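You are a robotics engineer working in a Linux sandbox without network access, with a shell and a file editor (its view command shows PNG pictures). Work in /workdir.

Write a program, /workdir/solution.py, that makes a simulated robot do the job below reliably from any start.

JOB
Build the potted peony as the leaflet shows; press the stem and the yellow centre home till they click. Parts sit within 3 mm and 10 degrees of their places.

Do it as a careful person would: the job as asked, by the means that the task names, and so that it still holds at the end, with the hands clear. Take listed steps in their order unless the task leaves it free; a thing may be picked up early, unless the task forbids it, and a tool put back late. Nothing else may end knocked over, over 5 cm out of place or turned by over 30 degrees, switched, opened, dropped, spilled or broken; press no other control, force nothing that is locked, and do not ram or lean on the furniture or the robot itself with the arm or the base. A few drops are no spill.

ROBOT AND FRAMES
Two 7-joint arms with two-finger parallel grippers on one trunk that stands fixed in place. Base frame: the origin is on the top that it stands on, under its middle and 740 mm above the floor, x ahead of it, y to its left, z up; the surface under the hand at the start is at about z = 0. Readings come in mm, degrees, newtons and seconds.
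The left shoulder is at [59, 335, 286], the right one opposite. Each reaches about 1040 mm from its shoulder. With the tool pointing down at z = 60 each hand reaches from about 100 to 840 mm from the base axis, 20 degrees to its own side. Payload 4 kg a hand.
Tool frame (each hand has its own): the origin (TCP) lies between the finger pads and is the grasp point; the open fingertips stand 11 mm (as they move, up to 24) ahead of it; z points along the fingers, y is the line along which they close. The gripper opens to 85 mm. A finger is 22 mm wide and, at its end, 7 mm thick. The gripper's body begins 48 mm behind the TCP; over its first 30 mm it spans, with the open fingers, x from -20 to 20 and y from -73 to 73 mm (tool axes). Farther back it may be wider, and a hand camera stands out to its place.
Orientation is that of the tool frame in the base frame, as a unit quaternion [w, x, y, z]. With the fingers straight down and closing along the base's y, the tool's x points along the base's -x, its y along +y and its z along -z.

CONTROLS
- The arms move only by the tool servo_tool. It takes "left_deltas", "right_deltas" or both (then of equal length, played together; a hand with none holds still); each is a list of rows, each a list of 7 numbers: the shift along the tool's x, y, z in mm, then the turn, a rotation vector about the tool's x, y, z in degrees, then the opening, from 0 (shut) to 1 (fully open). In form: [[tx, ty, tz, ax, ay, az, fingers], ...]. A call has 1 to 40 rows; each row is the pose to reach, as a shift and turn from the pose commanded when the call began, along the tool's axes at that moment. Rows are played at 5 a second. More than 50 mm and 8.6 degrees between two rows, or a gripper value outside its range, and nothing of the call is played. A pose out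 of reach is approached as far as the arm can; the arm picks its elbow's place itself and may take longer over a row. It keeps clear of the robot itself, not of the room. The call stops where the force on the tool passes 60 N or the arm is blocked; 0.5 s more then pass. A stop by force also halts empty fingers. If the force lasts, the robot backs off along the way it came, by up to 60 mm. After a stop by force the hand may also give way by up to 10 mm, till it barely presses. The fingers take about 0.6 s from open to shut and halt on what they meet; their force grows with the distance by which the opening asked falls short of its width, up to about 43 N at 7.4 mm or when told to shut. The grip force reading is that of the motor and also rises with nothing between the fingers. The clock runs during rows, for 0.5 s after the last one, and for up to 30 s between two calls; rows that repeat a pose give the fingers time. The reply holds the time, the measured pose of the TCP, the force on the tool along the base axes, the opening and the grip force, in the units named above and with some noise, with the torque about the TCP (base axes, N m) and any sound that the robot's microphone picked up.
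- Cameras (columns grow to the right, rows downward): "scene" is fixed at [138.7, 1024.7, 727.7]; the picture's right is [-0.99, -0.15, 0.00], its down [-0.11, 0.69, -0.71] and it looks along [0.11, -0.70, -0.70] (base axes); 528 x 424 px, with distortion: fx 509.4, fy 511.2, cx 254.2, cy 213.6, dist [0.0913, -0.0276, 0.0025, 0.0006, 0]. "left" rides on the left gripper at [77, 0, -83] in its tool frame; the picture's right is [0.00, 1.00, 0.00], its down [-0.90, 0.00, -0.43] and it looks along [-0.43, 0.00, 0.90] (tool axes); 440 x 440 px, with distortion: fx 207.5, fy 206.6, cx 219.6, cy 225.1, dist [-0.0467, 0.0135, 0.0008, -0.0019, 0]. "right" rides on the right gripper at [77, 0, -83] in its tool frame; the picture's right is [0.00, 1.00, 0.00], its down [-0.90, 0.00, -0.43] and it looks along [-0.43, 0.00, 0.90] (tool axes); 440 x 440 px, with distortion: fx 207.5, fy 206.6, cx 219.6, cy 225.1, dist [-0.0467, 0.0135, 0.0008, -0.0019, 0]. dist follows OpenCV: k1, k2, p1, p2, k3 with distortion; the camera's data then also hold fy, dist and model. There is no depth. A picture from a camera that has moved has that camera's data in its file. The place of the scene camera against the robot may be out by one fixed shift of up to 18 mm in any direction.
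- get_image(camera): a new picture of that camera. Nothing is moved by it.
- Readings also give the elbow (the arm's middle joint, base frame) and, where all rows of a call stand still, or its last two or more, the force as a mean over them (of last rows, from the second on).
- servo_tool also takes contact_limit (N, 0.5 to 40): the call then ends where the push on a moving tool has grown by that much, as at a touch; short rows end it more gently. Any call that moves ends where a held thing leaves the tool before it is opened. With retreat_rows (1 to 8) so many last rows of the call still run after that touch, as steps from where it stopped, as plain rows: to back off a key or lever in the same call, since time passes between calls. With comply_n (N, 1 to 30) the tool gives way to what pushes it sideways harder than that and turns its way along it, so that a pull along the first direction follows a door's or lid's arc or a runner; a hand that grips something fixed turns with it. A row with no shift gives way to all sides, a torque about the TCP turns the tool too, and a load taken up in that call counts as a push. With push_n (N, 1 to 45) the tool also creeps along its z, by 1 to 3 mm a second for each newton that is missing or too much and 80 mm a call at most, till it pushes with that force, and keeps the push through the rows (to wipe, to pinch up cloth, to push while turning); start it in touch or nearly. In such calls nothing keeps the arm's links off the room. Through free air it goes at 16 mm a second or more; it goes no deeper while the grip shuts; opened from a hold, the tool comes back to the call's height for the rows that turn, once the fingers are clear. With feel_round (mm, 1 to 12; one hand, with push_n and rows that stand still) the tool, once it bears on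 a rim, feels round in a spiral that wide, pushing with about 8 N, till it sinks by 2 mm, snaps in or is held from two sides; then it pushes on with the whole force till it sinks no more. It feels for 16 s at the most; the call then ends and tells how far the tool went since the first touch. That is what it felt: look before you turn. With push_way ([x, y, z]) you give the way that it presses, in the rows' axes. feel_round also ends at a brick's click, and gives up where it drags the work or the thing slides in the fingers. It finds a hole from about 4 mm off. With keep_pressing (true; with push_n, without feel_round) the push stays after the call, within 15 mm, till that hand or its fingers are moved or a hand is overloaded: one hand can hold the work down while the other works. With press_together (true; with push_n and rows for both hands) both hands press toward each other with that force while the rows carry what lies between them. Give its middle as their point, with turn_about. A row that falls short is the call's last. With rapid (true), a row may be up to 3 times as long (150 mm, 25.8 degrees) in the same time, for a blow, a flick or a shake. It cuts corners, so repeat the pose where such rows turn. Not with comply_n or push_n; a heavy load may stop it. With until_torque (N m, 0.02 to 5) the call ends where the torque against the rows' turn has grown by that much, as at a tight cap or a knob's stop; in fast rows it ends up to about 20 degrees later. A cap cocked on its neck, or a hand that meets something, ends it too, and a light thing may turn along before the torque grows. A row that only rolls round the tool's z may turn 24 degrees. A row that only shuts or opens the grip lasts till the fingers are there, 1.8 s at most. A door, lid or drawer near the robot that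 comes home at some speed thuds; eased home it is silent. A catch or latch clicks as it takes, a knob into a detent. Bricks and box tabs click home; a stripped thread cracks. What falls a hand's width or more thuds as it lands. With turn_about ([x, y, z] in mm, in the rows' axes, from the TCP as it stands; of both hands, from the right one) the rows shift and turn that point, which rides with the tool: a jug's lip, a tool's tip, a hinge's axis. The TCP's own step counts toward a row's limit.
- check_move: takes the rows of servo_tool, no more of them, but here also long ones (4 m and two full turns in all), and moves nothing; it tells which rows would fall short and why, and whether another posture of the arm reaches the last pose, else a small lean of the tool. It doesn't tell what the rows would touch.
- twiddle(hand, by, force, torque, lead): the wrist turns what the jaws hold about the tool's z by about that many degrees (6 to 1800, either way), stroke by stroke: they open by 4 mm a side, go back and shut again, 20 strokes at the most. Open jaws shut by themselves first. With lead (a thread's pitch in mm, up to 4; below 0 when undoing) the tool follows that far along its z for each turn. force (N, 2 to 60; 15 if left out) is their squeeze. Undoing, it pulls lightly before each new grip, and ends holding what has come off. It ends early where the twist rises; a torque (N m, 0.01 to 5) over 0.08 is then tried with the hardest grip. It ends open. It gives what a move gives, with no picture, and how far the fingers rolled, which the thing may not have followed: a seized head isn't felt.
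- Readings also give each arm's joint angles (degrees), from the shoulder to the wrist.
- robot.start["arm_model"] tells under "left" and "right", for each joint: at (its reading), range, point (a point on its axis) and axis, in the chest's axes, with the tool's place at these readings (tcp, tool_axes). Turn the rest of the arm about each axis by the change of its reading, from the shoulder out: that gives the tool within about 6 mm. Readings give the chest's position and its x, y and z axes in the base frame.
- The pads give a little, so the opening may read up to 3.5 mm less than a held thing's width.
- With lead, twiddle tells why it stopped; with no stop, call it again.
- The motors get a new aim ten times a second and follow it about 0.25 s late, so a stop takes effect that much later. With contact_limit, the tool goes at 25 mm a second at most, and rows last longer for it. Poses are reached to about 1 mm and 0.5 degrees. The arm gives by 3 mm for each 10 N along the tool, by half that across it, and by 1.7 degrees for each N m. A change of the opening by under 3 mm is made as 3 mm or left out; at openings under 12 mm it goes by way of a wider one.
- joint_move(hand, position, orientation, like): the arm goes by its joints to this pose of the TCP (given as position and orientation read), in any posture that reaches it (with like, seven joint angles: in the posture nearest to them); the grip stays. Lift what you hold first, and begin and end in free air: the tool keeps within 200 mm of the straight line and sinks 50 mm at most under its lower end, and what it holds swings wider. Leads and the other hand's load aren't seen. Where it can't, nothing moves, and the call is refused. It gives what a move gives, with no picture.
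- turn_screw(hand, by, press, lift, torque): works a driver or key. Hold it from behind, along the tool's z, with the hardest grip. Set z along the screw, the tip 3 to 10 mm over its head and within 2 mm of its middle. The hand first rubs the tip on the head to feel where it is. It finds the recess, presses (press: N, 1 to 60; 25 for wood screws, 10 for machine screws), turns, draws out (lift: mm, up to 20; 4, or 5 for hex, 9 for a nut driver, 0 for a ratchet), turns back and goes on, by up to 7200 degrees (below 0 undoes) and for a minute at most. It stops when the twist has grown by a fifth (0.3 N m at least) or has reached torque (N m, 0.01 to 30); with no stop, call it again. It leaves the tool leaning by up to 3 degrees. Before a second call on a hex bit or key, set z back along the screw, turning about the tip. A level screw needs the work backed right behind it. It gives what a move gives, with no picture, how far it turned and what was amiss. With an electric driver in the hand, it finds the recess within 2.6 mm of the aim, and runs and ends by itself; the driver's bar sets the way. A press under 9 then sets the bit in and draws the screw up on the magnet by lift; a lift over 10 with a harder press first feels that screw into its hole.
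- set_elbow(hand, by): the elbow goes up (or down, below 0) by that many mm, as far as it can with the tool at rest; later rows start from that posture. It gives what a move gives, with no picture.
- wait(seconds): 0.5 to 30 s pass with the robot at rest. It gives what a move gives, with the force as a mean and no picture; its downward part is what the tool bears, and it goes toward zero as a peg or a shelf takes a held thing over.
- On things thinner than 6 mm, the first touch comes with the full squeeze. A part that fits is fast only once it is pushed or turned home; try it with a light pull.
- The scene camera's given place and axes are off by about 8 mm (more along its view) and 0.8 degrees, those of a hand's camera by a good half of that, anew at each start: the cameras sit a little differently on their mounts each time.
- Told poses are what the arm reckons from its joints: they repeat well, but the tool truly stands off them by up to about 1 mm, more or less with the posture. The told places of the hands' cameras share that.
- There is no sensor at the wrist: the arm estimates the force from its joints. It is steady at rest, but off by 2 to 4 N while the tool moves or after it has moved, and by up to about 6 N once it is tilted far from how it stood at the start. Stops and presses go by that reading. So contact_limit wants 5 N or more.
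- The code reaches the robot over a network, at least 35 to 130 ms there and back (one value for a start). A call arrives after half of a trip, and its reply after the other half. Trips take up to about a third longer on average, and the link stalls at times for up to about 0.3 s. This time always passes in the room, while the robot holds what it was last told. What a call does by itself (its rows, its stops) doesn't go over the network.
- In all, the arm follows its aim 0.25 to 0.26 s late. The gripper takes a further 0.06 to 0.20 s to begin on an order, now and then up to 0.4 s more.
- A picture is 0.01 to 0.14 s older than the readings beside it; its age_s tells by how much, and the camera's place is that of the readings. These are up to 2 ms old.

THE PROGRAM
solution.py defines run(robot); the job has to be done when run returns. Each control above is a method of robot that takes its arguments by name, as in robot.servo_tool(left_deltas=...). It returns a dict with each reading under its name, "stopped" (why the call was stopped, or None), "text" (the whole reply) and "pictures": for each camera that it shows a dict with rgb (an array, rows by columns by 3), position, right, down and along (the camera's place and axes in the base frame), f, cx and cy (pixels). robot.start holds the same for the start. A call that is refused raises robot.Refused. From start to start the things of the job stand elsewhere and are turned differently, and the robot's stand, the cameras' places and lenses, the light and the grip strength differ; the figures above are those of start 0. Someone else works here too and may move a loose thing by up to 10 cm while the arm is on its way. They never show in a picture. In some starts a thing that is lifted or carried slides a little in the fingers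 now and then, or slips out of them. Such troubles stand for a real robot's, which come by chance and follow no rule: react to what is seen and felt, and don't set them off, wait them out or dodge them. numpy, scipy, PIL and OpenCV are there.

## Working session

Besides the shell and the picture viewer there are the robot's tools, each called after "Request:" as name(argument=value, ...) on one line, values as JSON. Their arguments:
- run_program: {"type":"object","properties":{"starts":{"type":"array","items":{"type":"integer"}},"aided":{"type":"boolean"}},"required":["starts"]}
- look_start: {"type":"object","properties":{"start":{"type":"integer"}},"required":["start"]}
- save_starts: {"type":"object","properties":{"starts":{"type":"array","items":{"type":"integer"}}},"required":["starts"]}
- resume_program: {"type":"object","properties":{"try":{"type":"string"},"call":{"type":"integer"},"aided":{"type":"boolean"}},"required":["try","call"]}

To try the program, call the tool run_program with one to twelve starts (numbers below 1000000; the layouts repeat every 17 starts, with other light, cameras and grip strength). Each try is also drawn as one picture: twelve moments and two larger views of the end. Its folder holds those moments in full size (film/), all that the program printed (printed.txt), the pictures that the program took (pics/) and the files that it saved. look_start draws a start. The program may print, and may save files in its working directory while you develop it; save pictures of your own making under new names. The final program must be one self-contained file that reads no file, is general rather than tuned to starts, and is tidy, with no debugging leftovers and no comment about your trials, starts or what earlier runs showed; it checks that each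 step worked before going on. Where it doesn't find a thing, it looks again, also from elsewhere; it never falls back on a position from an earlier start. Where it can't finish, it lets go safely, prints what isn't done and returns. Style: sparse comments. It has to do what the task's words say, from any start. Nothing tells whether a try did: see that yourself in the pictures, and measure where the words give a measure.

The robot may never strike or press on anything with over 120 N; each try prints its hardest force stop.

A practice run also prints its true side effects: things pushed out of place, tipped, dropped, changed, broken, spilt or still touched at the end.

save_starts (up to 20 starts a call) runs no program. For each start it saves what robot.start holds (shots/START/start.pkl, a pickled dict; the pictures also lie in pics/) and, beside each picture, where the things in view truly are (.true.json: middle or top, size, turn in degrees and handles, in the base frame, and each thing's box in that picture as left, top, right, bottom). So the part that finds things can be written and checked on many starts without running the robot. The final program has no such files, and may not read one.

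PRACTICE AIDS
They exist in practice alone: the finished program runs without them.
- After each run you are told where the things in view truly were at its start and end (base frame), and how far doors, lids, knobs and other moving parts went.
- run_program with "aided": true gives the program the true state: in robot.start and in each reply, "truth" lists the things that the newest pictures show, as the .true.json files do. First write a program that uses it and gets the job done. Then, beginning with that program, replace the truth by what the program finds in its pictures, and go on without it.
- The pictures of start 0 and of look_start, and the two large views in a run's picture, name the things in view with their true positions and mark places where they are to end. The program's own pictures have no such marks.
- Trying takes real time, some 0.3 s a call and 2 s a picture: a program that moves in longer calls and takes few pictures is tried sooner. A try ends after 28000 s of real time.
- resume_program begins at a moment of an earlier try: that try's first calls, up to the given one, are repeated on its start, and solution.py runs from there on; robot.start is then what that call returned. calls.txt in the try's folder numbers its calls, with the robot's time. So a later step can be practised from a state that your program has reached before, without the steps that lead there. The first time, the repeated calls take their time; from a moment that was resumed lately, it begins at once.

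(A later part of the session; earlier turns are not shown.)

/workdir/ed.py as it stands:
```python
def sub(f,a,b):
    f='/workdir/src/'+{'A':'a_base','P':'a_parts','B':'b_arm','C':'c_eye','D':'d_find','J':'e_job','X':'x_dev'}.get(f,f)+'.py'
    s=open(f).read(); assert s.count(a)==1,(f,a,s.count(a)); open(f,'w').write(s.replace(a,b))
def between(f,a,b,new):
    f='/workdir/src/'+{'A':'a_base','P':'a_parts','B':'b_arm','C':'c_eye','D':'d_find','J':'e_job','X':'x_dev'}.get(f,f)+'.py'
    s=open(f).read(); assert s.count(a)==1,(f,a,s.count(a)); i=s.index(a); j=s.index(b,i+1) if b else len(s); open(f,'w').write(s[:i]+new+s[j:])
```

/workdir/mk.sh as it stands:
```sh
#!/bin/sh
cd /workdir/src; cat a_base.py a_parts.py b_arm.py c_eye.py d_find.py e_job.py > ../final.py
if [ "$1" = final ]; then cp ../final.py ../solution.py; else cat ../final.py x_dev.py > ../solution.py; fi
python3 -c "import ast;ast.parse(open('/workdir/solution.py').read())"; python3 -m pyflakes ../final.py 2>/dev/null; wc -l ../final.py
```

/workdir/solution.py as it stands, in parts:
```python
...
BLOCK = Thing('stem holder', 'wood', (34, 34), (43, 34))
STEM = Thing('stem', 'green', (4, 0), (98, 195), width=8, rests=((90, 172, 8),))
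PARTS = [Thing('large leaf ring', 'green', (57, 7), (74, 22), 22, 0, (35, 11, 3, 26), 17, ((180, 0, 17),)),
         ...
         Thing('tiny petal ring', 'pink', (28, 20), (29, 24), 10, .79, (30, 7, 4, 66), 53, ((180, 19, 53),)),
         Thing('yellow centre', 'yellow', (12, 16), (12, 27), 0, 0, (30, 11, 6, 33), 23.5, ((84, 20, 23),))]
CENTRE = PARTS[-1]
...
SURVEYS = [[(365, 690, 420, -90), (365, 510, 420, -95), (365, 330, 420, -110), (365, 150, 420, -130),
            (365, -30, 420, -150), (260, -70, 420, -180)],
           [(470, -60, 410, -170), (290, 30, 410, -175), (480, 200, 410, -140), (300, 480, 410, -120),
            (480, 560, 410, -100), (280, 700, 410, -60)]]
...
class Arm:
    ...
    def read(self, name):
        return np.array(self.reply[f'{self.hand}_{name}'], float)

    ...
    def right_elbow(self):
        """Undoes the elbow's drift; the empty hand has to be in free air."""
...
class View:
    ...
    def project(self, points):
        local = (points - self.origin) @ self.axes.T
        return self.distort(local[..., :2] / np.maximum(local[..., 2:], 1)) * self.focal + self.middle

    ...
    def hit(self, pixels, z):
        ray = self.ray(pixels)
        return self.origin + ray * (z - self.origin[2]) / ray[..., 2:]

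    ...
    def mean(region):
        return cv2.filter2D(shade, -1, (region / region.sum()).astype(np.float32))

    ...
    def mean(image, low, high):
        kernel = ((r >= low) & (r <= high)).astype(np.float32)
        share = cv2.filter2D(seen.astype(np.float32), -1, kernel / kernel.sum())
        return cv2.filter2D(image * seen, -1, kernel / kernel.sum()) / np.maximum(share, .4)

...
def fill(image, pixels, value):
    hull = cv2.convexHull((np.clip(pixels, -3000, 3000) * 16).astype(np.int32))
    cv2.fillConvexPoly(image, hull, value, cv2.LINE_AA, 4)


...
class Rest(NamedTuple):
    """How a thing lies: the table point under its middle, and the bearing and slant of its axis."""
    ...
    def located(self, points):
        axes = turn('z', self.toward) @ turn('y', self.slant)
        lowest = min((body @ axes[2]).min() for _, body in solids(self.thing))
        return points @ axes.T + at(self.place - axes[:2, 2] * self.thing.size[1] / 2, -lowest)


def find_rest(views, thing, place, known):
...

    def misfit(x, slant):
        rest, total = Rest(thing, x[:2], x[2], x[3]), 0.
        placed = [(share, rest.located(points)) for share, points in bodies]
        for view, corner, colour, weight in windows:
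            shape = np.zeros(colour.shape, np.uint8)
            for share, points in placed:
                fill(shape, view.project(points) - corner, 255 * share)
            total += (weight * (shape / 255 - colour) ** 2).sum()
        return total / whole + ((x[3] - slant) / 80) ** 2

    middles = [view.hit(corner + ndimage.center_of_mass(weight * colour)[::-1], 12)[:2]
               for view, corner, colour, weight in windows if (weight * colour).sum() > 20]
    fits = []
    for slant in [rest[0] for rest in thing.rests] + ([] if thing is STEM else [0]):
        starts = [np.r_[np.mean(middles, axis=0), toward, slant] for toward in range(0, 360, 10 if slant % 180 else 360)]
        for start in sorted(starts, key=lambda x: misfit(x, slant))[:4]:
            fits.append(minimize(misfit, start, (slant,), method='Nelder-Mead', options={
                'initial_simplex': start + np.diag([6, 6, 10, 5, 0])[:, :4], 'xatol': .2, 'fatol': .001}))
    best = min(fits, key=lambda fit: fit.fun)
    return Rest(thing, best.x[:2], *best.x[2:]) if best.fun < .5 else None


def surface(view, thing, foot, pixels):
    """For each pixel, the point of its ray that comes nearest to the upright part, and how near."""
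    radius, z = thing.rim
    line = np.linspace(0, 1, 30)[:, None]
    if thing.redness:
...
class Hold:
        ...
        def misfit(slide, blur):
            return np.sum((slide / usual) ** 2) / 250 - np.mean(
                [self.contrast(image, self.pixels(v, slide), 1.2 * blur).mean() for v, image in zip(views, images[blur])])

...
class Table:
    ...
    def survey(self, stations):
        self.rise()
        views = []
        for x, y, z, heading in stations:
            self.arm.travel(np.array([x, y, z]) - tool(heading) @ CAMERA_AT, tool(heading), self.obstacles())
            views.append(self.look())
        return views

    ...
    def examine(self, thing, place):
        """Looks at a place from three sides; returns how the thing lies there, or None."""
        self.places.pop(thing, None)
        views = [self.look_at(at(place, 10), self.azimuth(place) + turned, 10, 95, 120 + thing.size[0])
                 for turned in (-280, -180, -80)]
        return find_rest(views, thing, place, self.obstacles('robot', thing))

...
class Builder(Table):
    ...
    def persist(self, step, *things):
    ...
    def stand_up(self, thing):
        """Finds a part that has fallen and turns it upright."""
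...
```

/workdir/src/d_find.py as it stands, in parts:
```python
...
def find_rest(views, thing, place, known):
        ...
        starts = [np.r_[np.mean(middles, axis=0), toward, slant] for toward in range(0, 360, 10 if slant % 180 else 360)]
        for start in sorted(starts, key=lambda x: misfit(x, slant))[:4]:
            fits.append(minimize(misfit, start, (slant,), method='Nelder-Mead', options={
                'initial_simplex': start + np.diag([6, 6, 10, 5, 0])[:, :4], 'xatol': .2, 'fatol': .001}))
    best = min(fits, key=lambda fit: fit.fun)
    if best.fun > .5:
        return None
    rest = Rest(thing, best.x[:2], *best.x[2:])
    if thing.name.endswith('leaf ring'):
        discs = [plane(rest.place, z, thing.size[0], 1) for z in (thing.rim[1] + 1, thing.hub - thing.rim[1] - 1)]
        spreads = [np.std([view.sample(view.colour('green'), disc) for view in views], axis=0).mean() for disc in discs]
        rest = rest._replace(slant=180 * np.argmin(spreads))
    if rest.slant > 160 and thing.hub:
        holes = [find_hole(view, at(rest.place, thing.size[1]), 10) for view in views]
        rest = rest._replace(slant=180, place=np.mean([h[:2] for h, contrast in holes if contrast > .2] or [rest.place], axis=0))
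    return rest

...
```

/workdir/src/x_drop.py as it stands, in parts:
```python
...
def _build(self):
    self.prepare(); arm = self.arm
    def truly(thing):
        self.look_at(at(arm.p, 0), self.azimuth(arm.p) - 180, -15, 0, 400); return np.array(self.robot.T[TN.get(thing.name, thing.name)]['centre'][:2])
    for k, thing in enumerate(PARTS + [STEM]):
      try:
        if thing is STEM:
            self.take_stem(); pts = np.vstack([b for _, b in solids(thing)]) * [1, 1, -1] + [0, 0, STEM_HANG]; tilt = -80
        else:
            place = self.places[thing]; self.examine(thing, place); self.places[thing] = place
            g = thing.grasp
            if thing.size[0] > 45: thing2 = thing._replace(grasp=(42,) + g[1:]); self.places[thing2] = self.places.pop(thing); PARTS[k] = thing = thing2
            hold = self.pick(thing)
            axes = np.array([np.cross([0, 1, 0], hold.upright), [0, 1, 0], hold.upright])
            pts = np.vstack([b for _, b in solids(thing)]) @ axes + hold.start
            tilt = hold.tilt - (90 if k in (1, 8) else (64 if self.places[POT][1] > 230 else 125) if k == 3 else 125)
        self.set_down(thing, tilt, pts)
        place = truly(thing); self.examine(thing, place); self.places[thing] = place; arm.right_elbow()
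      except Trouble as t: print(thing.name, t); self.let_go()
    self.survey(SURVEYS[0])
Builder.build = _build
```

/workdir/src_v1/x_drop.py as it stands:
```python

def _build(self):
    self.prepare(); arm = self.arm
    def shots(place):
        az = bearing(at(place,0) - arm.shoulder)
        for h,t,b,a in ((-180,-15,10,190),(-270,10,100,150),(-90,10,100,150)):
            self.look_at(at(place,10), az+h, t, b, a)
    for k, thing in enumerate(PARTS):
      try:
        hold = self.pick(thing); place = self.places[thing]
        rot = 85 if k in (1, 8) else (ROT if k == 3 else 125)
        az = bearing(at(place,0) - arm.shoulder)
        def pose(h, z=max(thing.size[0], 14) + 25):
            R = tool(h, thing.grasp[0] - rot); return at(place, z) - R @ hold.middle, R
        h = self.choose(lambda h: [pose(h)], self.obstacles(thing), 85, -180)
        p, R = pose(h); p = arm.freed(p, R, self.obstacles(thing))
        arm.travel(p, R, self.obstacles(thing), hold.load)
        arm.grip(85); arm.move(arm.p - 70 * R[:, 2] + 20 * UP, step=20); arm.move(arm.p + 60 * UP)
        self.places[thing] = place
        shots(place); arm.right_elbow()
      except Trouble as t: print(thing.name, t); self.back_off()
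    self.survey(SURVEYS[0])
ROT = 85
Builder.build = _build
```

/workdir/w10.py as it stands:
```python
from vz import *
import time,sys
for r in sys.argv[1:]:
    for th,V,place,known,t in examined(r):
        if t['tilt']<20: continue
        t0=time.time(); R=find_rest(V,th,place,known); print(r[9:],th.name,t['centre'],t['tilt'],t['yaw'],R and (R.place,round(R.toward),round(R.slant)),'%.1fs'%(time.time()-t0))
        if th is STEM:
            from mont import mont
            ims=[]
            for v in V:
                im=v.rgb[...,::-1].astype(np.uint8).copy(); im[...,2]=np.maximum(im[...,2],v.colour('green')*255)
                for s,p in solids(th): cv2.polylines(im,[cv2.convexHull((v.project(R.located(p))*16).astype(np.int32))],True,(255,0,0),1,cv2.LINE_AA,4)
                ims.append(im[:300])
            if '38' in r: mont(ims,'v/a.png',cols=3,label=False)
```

View /workdir/v/a.png

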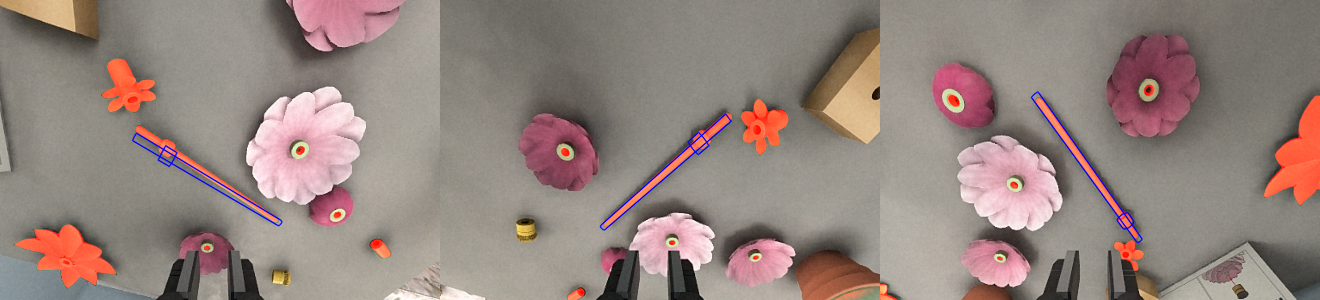

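```bash
cd /workdir && python3 - <<'E'
from ed import *
between('D',"    def misfit(x, slant):","    if thing.name.endswith",'''    def misfit(x, slant):
        rest, total = Rest(thing, x[:2], x[2], slant + x[3]), 0.
        placed = [(share, rest.located(points)) for share, points in bodies]
        for view, corner, colour, weight in windows:
            shape = np.zeros(colour.shape, np.uint8)
            for share, points in placed:
                fill(shape, view.project(points) - corner, 255 * share)
            total += (weight * (shape / 255 - colour) ** 2).sum()
        return total / whole + (x[3] * thing.size[1] / 2500) ** 2

    def fitted(x, slant, steps):
        result = minimize(misfit, x, (slant,), method='Nelder-Mead',
                          options={'initial_simplex': x + np.eye(5, 4) * steps, 'xatol': .2, 'fatol': .001})
        return result.fun, slant, list(result.x)

    middle = np.mean([view.hit(corner + ndimage.center_of_mass(weight * colour)[::-1], 12)[:2]
                      for view, corner, colour, weight in windows if (weight * colour).sum() > 20], axis=0)
    fits = []
    for slant in [way[0] for way in thing.rests] + ([] if thing is STEM else [0]):
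        starts = [np.r_[middle, toward, 0] for toward in range(0, 360, 10 if slant % 180 else 360)]
        fits += [fitted(x, slant, [6, 6, 10, 0]) for x in sorted(starts, key=lambda x: misfit(x, slant))[:6]]
    value, slant, x = min(fitted(np.array(x), slant, [3, 3, 4, 4]) for _, slant, x in sorted(fits)[:3])
    if value > .5:
        return None
    rest = Rest(thing, np.array(x[:2]), x[2], slant + x[3])
''')
sub('P',"((90, 172, 8),)","((91, 172, 8),)")
sub('P',"((84, 20, 23),)","((82, 20, 23),)")
s=open('src/x_drop.py').read()
s=s.replace("place = self.places[thing]; self.examine(thing, place); self.places[thing] = place\n            g =","g =")
s=s.replace("        place = truly(thing); self.examine(thing, place); self.places[thing] = place; arm.right_elbow()\n","""        self.places.pop(thing, None); self.dropped = True; arm.right_elbow()
        if thing is STEM: self.persist(self.plant)
        else: self.stand_up(thing); arm.right_elbow()
""").replace("    self.survey(SURVEYS[0])\n","")
open('src/x_drop.py','w').write(s)
E
python3 w10.py 016_start38 016_start43 | grep "stem \["; ./mk.sh; cat src/x_drop.py >> solution.py
```

```text
38 stem [325.0, 502.0, 6.0] 91 -96.0 (array([325.87, 501.78]), 167, 91) 0.8s
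43 stem [262.0, -12.0, 6.0] 91 171.0 (array([261.24, -15.81]), 90, 92) 0.8s
1449 ../final.py
```

Request:
run_program(starts=[38,43], aided=true)

```text
start 38: the program ran to its end; ended at 1172 s after 668 calls; force stops 0; side effects: none; picture: runs/017_start38/film.png
truly, at the start (base frame, mm): mossy clay pot middle [340.0, 199.0, 41.0], turned -91.0 degrees; large leaf ring middle [441.0, 616.0, 11.0], turned -173.0 degrees; green stem sleeve middle [193.0, 484.0, 15.0], turned -36.0 degrees; small leaf ring middle [183.0, 56.0, 11.0], turned 73.0 degrees; green calyx middle [294.0, 493.0, 15.0], turned 81.0 degrees; large petal ring middle [526.0, 66.0, 13.0], turned 77.0 degrees; medium petal ring middle [280.0, 372.0, 14.0], turned 51.0 degrees; small petal ring middle [280.0, 612.0, 14.0], turned -50.0 degrees; tiny petal ring middle [162.0, 602.0, 12.0], turned 25.0 degrees; flower stem middle [498.0, 398.0, 104.0], turned -83.0 degrees; yellow flower centre middle [399.0, 403.0, 13.0], turned 3.0 degrees; teal succulent middle [350.0, -97.0, 25.0], turned -16.0 degrees; red berry cluster middle [428.0, -97.0, 26.0], turned 58.0 degrees; drilled block middle [498.0, 398.0, 17.0], turned -83.0 degrees; teal succulent middle [272.0, -97.0, 25.0], turned -90.0 degrees; peony leaflet middle [644.0, 370.0, 133.0], turned -90.0 degrees
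truly, at the end (base frame, mm): mossy clay pot middle [340.0, 199.0, 41.0], turned -91.0 degrees; large leaf ring middle [487.0, 636.0, 11.0], turned 1.0 degrees; green stem sleeve middle [223.0, 495.0, 8.0], turned 119.0 degrees; small leaf ring middle [183.0, 56.0, 11.0], turned 73.0 degrees; green calyx middle [140.0, 383.0, 15.0], turned 167.0 degrees; large petal ring middle [393.0, 484.0, 14.0], turned -127.0 degrees; medium petal ring middle [314.0, 428.0, 20.0], turned 152.0 degrees; small petal ring middle [280.0, 612.0, 14.0], turned -50.0 degrees; tiny petal ring middle [474.0, 281.0, 12.0], turned 103.0 degrees; flower stem middle [340.0, 199.0, 152.0], turned -135.0 degrees; yellow flower centre middle [6.0, 586.0, 13.0], turned -127.0 degrees; drilled board middle [350.0, -645.0, 9.0], turned -90.0 degrees; peony leaflet middle [644.0, 370.0, 133.0], turned -90.0 degrees; drilled block middle [498.0, 398.0, 17.0], turned -83.0 degrees; wreath ring middle [385.0, -391.0, 13.0], turned -90.0 degrees
stem sleeve stopped in row 5 (left hand): the arm was blocked (arm near the robot's body); the commanded pose is now the measured one
small leaf ring the small leaf ring is not where it was
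calyx the arm falls short
medium petal ring the arm falls short
small petal ring the small petal ring is not where it was
yellow centre the arm falls short
Again: the arm falls short
Again: the arm falls short
Again: the stem lay awkwardly
Again: the arm falls short
The peony is built.

start 43: the program ran to its end; ended at 147 s after 106 calls; force stops 0; side effects: none; picture: runs/017_start43/film.png
truly, at the start (base frame, mm): mossy clay pot middle [397.0, 246.0, 41.0], turned 46.0 degrees; large leaf ring middle [440.0, 536.0, 11.0], turned -169.0 degrees; green stem sleeve middle [391.0, -7.0, 15.0], turned -95.0 degrees; small leaf ring middle [230.0, -65.0, 11.0], turned 110.0 degrees; green calyx middle [229.0, 481.0, 15.0], turned -37.0 degrees; large petal ring middle [463.0, 81.0, 13.0], turned -84.0 degrees; medium petal ring middle [168.0, 90.0, 14.0], turned -127.0 degrees; small petal ring middle [114.0, 508.0, 14.0], turned -112.0 degrees; tiny petal ring middle [257.0, 315.0, 12.0], turned -74.0 degrees; flower stem middle [358.0, 397.0, 104.0], turned -99.0 degrees; yellow flower centre middle [257.0, 203.0, 13.0], turned 39.0 degrees; teal succulent middle [350.0, -197.0, 25.0], turned -16.0 degrees; red berry cluster middle [428.0, -197.0, 26.0], turned 58.0 degrees; drilled block middle [358.0, 397.0, 17.0], turned -99.0 degrees; teal succulent middle [272.0, -197.0, 25.0], turned -90.0 degrees; peony leaflet middle [644.0, 270.0, 133.0], turned -90.0 degrees
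truly, at the end (base frame, mm): mossy clay pot middle [397.0, 246.0, 41.0], turned 46.0 degrees; large leaf ring middle [432.0, 513.0, 11.0], turned -75.0 degrees; green calyx middle [228.0, 481.0, 15.0], turned -38.0 degrees; large petal ring middle [463.0, 81.0, 13.0], turned -84.0 degrees; small petal ring middle [114.0, 508.0, 14.0], turned -112.0 degrees; tiny petal ring middle [257.0, 315.0, 12.0], turned -74.0 degrees; flower stem middle [358.0, 397.0, 104.0], turned -99.0 degrees; yellow flower centre middle [257.0, 203.0, 13.0], turned 39.0 degrees; drilled block middle [358.0, 397.0, 17.0], turned -99.0 degrees; wreath ring middle [385.0, -491.0, 13.0], turned -90.0 degrees; drilled board middle [350.0, -745.0, 9.0], turned -90.0 degrees
large leaf ring the arm falls short
stem sleeve the stem sleeve is not where it was
small leaf ring the small leaf ring is not where it was
calyx the arm falls short
large petal ring the large petal ring is not where it was
medium petal ring the medium petal ring is not where it was
small petal ring the small petal ring is not where it was
tiny petal ring the tiny petal ring is not where it was
yellow centre the yellow centre is not where it was
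stem the arm falls short
The peony is built.
```

```bash
cd /workdir && ls && wc -l src/*.py && cat src/a_base.py src/a_parts.py src/b_arm.py
```

```text
dump.py
dump2.py
e1.py
e2.py
e3.py
e4.py
e5.py
ed.py
err.pkl
final.py
kin.py
lay.pkl
lay.py
ld.py
lib0.py
lib1.py
mk.sh
mont.py
pics
runs
shots
solution.py
src
src_v1
start0
stat1.py
t.py
t_hold.py
trk.py
v
vz.py
w1.py
w10.py
w2.py
w3.py
w4.py
w5.py
w6.py
w7.py
w8.py
w9.py
   82 src/a_base.py
   53 src/a_parts.py
  236 src/b_arm.py
  118 src/c_eye.py
  413 src/d_find.py
  547 src/e_job.py
  122 src/x_aided.py
   53 src/x_dev.py
   23 src/x_drop.py
 1647 total
"""Builds the potted peony with the left arm and its hand camera."""
from typing import NamedTuple

import cv2
import numpy as np
from scipy import ndimage
from scipy.optimize import least_squares, minimize
from scipy.spatial import cKDTree
from scipy.spatial.transform import Rotation

UP = np.array([0., 0., 1.])
CAMERA_AT = np.array([77., 0., -83.])
FOLDED = 262.   # the least distance from shoulder to wrist


def turn(axis, degrees):
    c, s = np.cos(np.radians(degrees)), np.sin(np.radians(degrees))
    if axis == 'z':
        return np.array([[c, -s, 0], [s, c, 0], [0, 0, 1]])
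    return np.array([[c, 0, s], [0, 1, 0], [-s, 0, c]])


def tool(heading, tilt=0.):
    """Fingers down, their tips swung toward the heading by tilt; the camera trails."""
    return turn('z', heading) @ turn('y', 180 - tilt)


def tilt_of(R):
    return float(np.degrees(np.arctan2(-R[2, 0], -R[2, 2])))


def level(heading):
    return turn('z', heading)[:, 0]


def bearing(v):
    return np.degrees(np.arctan2(v[1], v[0]))


def wrap(angle, middle=0.):
    return (angle - middle + 180) % 360 - 180 + middle


def at(xy, z):
    return np.array([xy[0], xy[1], z], float)


def apart(a, b):
    return float(np.hypot(a[0] - b[0], a[1] - b[1]))


def ramp(x, low, high):
    return np.clip((x - low) / (high - low), 0, 1)


def plane(middle, z, half, step):
    """A level grid of points; rows run along y, columns along x."""
    x, y = (np.arange(-round(h / step), round(h / step) + 1) * step for h in np.broadcast_to(half, 2))
    return np.stack(np.broadcast_arrays(middle[0] + x[None], middle[1] + y[:, None], float(z)), -1)


def radii(half, step):
    return np.hypot(*plane((0, 0), 0, half, step)[..., :2].transpose(2, 0, 1))


def circle(n):
    angles = np.arange(n) * 2 * np.pi / n
    return np.stack([np.cos(angles), np.sin(angles), 0 * angles], -1)


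def finger_tip(opening):
    """How far the fingertips stand ahead of the TCP."""
    return float(np.interp(opening, [0, 17, 35, 55, 70, 85], [23.8, 23.5, 22.3, 19.5, 16., 11.]))


class Trouble(Exception):
    """A step did not work; it may be tried again."""


class Unfinished(Exception):
    """The job can't go on."""



class Thing(NamedTuple):
    name: str
    colour: str
    rim: tuple          # radius at which the colour ends, and the height there
    size: tuple         # outer radius and height
    hub: float = 0.     # height of the hub's top
    redness: float = 0.
    grasp: tuple = ()   # tilt, height of the fingers' low corner, its distance from the axis, opening
    width: float = 17.  # between the fingers
    rests: tuple = ()   # for each way to lie: slant of the axis, where on the axis to grip, width there


POT = Thing('pot', 'green', (49, 78), (56, 84), 82)
BLOCK = Thing('stem holder', 'wood', (34, 34), (43, 34))
STEM = Thing('stem', 'green', (4, 0), (98, 195), width=8, rests=((91, 172, 8),))
PARTS = [Thing('large leaf ring', 'green', (57, 7), (74, 22), 22, 0, (35, 11, 3, 26), 17, ((180, 0, 17),)),
         Thing('stem sleeve', 'green', (9.5, 20), (9, 30), 30, 0, (35, 12, 6, 28), 17, ((90, 21, 17),)),
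         Thing('small leaf ring', 'green', (41, 6), (53, 22), 22, 0, (30, 11, 3, 26), 17, ((180, 0, 17),)),
         Thing('calyx', 'green', (22, 26), (27, 30), 30, 0, (30, 25.5, 1, 24), 17, ((64, 26, 50), (180, 6, 17))),
         Thing('large petal ring', 'pink', (53, 21), (58, 26), 10, .26, (30, 4, 2, 22), 17, ((180, 22, 108),)),
         Thing('medium petal ring', 'pink', (47, 22), (50, 28), 10, .42, (30, 4, 2, 22), 17, ((180, 23, 95),)),
         Thing('small petal ring', 'pink', (38, 22), (40, 28), 10, .64, (30, 4, 2, 22), 17, ((180, 23, 76),)),
         Thing('tiny petal ring', 'pink', (28, 20), (29, 24), 10, .79, (30, 7, 4, 66), 53, ((180, 19, 53),)),
         Thing('yellow centre', 'yellow', (12, 16), (12, 27), 0, 0, (30, 11, 6, 33), 23.5, ((82, 20, 23),))]
CENTRE = PARTS[-1]
STEM_GRIP, STEM_HANG = 175., 169.   # height of the grip in the holder, and the length below it
COLLAR, TIP = 94., 249.5            # heights on the planted stem
TABLE_MIDDLE, TABLE_HALF = np.array([330., 260.]), np.array([340., 560.])
TABLE_GRID = plane(TABLE_MIDDLE, 10, TABLE_HALF + 80, 3)
ROBOT = [[60, 330, 55, 330], [60, -330, 55, 400], [-20, 0, 70, 400]]
SURVEYS = [[(365, 690, 420, -90), (365, 510, 420, -95), (365, 330, 420, -110), (365, 150, 420, -130),
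            (365, -30, 420, -150), (260, -70, 420, -180)],
           [(470, -60, 410, -170), (290, 30, 410, -175), (480, 200, 410, -140), (300, 480, 410, -120),
            (480, 560, 410, -100), (280, 700, 410, -60)]]


def solids(thing):
    """The thing as convex bodies: for each, the share that is filled and its points, with the foot as origin."""
    (rim, z), (radius, height) = thing.rim, thing.size
    if thing is STEM:
        bodies = [(1, [(4, 0), (4, height)]), (1, [(8, 28), (8, 40)])]
    elif thing is CENTRE:
        bodies = [(1, [(10, 0), (10, 16), (12, 21), (9, 25), (4, 26.5)])]
    elif thing.redness:
        bodies = [(.4, [(radius, z), (radius - 2, height)]), (1, [(9, 0), (.7 * rim, .4 * z), (rim - 2, z)])]
    else:
        bodies = [(.3, [(radius, z - 1), (radius, z + 1)]), (.7, [(.7 * radius, z - 2), (.7 * radius, z + 2)]),
                  (1, [(8.5, 0), (8.5, height)])][0 if radius > 10 else 2:]
    return [(share, np.vstack([r * circle(24) + h * UP for r, h in profile])) for share, profile in bodies]



def hand_spheres(opening):
    """The hand without its fingertips, as rows of x, y, z and radius in the tool frame."""
    half = opening / 2
    rows = [[0, 0, -100, 42], [0, 0, -140, 45], [0, 0, -190, 48], [0, 0, -250, 48], [0, 0, -310, 52],
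            [83, 0, -95, 21], [58, 0, -112, 14], [-46, 0, -108, 24], [60, 28, -148, 22], [60, -28, -148, 22]]
    for side in (-1, 1):
        rows += [[0, side * (half + 6), -5, 13], [0, side * (half * .8 + 22), -32, 18],
                 [0, side * (half * .3 + 42), -62, 20], [0, side * 18, -65, 22]]
    return np.array(rows, float)


class Arm:
    """Motion of one arm. Obstacles are upright cylinders: rows of x, y, radius and top."""

    def __init__(self, robot, hand):
        self.robot, self.hand, self.reply = robot, hand, robot.start
        model = robot.start['arm_model'][hand]
        points = np.array(model['point']) + robot.start['chest position']
        self.shoulder = np.array([points[0, 0], points[0, 1], points[1, 2]])
        tcp = np.array(model['tcp']) + robot.start['chest position']
        self.links = [np.linalg.norm(a - b) for a, b in
                      ((points[1], points[3]), (points[3], points[5]), (points[5], tcp))]
        self.limits = np.array(model['range'], float)
        self.asked = 85.
        self.heard = ''
        self.wall = np.inf

    def read(self, name):
        return np.array(self.reply[f'{self.hand}_{name}'], float)

    @property
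    def p(self):
        return self.read('position')

    @property
    def R(self):
        return Rotation.from_quat(np.roll(self.read('orientation'), -1)).as_matrix()

    @property
    def opening(self):
        return float(self.read('opening'))

    def note(self, reply):
        self.reply = reply
        self.heard += ' '.join(line for line in reply['text'].split('\n') if line.startswith('heard'))
        return reply['stopped']

    def rows(self, rows, **options):
        rows = [[*map(float, row), self.asked / 85] for row in rows]
        try:
            return self.note(self.robot.servo_tool(**{self.hand + '_deltas': rows}, **options))
        except self.robot.Refused as refusal:
            raise Trouble(refusal) from None

    def play(self, poses, **options):
        """Goes through poses given in the base frame; returns why it stopped, if it did."""
        while poses:
            p0, R0 = self.p, self.R
            rows = []
            for p, R in poses[:40]:
                swing = Rotation.from_matrix(R0.T @ R).as_rotvec(degrees=True)
                if rows and np.linalg.norm(swing) > 120:
                    break
                rows.append([*R0.T @ (p - p0), *swing])
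            poses = poses[len(rows):]
            stopped = self.rows(rows, **options)
            if stopped:
                return stopped
            if poses and np.linalg.norm(poses[0][0] - self.p) > 70:
                return 'the arm falls short'
            poses[:1] = self.line(*poses[0], 46) if poses else []
        return None

    def go(self, poses):
        stopped = self.play(poses)
        if stopped:
            raise Trouble(stopped)

    def line(self, p, R, step):
        p0, R0 = self.p, self.R
        swing = Rotation.from_matrix(R0.T @ (R0 if R is None else R)).as_rotvec()
        n = int(np.ceil(max(1, np.linalg.norm(p - p0) / step, np.degrees(np.linalg.norm(swing)) / 8.2)))
        return [(p0 + (p - p0) * k / n, R0 @ Rotation.from_rotvec(swing * k / n).as_matrix()) for k in range(1, n + 1)]

    def move(self, p, R=None, step=35.):
        self.go(self.line(p, R, step))

    def feel(self, p, R=None, step=4., force=6.):
        """Moves until it touches something; returns whether it did."""
        stopped = self.play(self.line(p, R, step), contact_limit=force)
        if stopped and 'left the tool' in stopped:
            raise Trouble(stopped)
        return bool(stopped)

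    def press(self, most):
        """Pushes straight down in small steps until a snap is heard or the force is reached."""
        rest = self.read('wrist_force')[2]
        for _ in range(16):
            if 'snap' in self.heard or self.read('wrist_force')[2] - rest > most:
                break
            if self.rows([[*self.R.T @ (-1.8 * UP), 0, 0, 0]]):
                break
        return 'snap' in self.heard

    def settle(self, p, R, within=.3):
        for _ in range(4):
            off = np.degrees(Rotation.from_matrix(self.R.T @ R).magnitude())
            if np.linalg.norm(self.p - p) < within and off < .3:
                return
            self.move(p, R)
        if np.linalg.norm(self.p - p) > 3:
            raise Trouble('the arm falls short')

    def grip(self, opening):
        self.asked = float(np.clip(opening, 0, 85))
        self.rows([[0] * 6] * 2)

    def posture(self, p, R):
        """Joint angles with the elbow upright, and how many degrees they keep from their limits."""
        upper, fore, hand = self.links
        wrist = p - hand * R[:, 2] - self.shoulder
        span = np.linalg.norm(wrist)
        cosine = (span ** 2 - upper ** 2 - fore ** 2) / (2 * upper * fore)
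        if abs(cosine) > 1:
            return None, -90.
        bend = np.arccos(cosine)
        lean = np.arccos(wrist[2] / span) - np.arctan2(fore * np.sin(bend), upper + fore * np.cos(bend))
        M = (turn('z', bearing(wrist)) @ turn('y', np.degrees(lean + bend))).T @ R
        q = np.degrees([0, lean, 0, bend, np.arctan2(M[1, 2], M[0, 2]), np.arccos(np.clip(M[2, 2], -1, 1)),
                        np.arctan2(-M[2, 1], M[2, 0])])
        q[0] = -bearing(wrist)
        room = np.minimum(q - self.limits[:, 0], self.limits[:, 1] - q)
        room[3] = min(2.5 * (self.limits[3, 1] - q[3]), q[3] - 20)
        room[5] = min(room[5], 2 * q[5] - 10)
        room[[0, 4, 6]] -= 15
        return q, float(room.min())

    def polar(self, p, R):
        azimuth = bearing(p - self.shoulder)
        heading = bearing(R[:, 1]) - 90
        return np.array([apart(p, self.shoulder), azimuth, p[2], wrap(heading - azimuth, -180), tilt_of(R)])

    def pose(self, polar):
        radius, azimuth, z, heading, tilt = polar
        return at(self.shoulder + radius * level(azimuth), z), tool(azimuth + heading, tilt)

    def body(self, p, R, opening):
        """Centres and radii of spheres round the hand and the forearm."""
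        spheres = hand_spheres(opening)
        centres, radii = spheres[:, :3] @ R.T + p, spheres[:, 3]
        q, _ = self.posture(p, R)
        if q is None:
            return centres, radii
        wrist = p - self.links[2] * R[:, 2]
        elbow = self.shoulder + self.links[0] * turn('z', -q[0]) @ turn('y', q[1]) @ UP
        return np.vstack([centres, wrist + np.outer([.2, .4, .6], elbow - wrist)]), np.r_[radii, 44, 44, 44]

    def clearance(self, p, R, obstacles, opening):
        centres, radii = self.body(p, R, opening)
        gaps = np.hypot(centres[:, None, 0] - obstacles[:, 0], centres[:, None, 1] - obstacles[:, 1]) - obstacles[:, 2]
        over = centres[:, None, 2] - obstacles[:, 3]
        distance = np.where((gaps < 0) & (over < 0), np.maximum(gaps, over),
                            np.hypot(np.maximum(gaps, 0), np.maximum(over, 0)))
        return float(min((distance - radii[:, None]).min(), self.wall - (centres[:, 0] + radii).max()))

    def off_wall(self, p, R):
        """The position, drawn back as far as the wall behind the table requires."""
        centres, radii = self.body(p, R, 85)
        return p - [max((centres[:, 0] + radii).max() - self.wall, 0), 0, 0]

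    def freed(self, p, R, obstacles, load=()):
        """The nearest position that is off the wall and above the obstacles."""
        p = self.off_wall(p, R)
        return p + max(self.lift_needed(p, R, obstacles, load), 0) * UP

    def lift_needed(self, p, R, obstacles, load=(), margin=18.):
        """How much higher the pose has to be for the hand and its load to clear the obstacles."""
        centres, radii = self.body(p, R, self.asked or self.opening)
        tips = [[0, side * (self.opening / 2 + 4), finger_tip(self.opening) - 9, 14] for side in (-1, 1)]
        more = np.array(tips + list(load))
        centres, radii = np.vstack([centres, more[:, :3] @ R.T + p]), np.r_[radii, more[:, 3]]
        gaps = np.hypot(centres[:, None, 0] - obstacles[:, 0], centres[:, None, 1] - obstacles[:, 1]) - obstacles[:, 2]
        reach = radii[:, None] + margin
        need = obstacles[:, 3] + np.sqrt(np.maximum(reach ** 2 - np.maximum(gaps, 0) ** 2, 0)) - centres[:, None, 2]
        lift = max(np.where(gaps < reach, need, -1e3).max(initial=0), (radii + margin - centres[:, 2]).max())
        wrist = p - self.links[2] * R[:, 2] - self.shoulder
        if np.linalg.norm(wrist + lift * UP) < FOLDED:
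            return np.sqrt(FOLDED ** 2 - wrist[0] ** 2 - wrist[1] ** 2) - wrist[2]
        return lift

    def route(self, a, b, middle_tilt, obstacles, load):
        """Polar poses from a to b over the obstacles, and the least room that the joints have on the way."""
        d = b - a
        n = int(np.ceil(max(2, np.hypot(d[0], np.radians(d[1]) * max(a[0], b[0])) / 20, np.hypot(d[1] + d[3], d[4]) / 4)))
        share = np.linspace(0, 1, n + 1)
        path = a + d * share[:, None]
        if middle_tilt is not None:
            path[:, 4] = np.interp(share, [0, .25, .75, 1], [a[4], middle_tilt, middle_tilt, b[4]])
        path[1:-1] = [self.polar(self.off_wall(p, R), R) for p, R in map(self.pose, path[1:-1])]
        floor = np.array([c[2] + self.lift_needed(*self.pose(c), obstacles, load) for c in path])
        floor[0], floor[-1] = a[2], b[2]
        floor = np.maximum(floor, min(a[2], b[2]))
        path[:, 2] = np.minimum(np.maximum.accumulate(floor), np.maximum.accumulate(floor[::-1])[::-1])
        corners = [a]
        for c, e in zip(path, path[1:]):
            z = max(c[2], e[2])
            corners += [np.r_[c[:2], z, c[3:]], np.r_[e[:2], z, e[3:]]]
        return np.array(corners + [b]), min(self.posture(*self.pose(c))[1] for c in corners[2:-1])

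    def travel(self, p, R, obstacles, load=(), step=40.):
        """Swings round the shoulder to a pose, rising over whatever is in the way."""
        a, b = self.polar(self.p, self.R), self.polar(p, R)
        routes = []
        for middle_tilt in (None, 15, 0, -15, 30):
            routes.append(self.route(a, b, middle_tilt, obstacles, load))
            if routes[-1][1] > 4:
                break
        corners = max(routes, key=lambda route: route[1])[0]
        e = np.diff(corners, axis=0)
        lengths = np.maximum(np.sqrt(e[:, 0] ** 2 + (np.radians(e[:, 1]) * corners[1:, 0]) ** 2 + e[:, 2] ** 2) / step,
                             np.hypot(e[:, 1] + e[:, 3], e[:, 4]) / 7.5)
        run = np.r_[0, np.cumsum(lengths + 1e-9)]
        marks = np.linspace(0, run[-1], int(np.ceil(run[-1])) + 1)[1:]
        self.go([self.pose([np.interp(m, run, column) for column in corners.T]) for m in marks])

    def right_elbow(self):
        """Undoes the elbow's drift; the empty hand has to be in free air."""
        p, R = self.p, self.R
        q, room = self.posture(p, R)
        if room > 0 and abs(self.read('joint angles')[2]) > 20:
            try:
                self.note(self.robot.joint_move(hand=self.hand, position=p.tolist(), like=q.tolist(),
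                                                orientation=self.read('orientation').tolist()))
            except self.robot.Refused:
                pass
```

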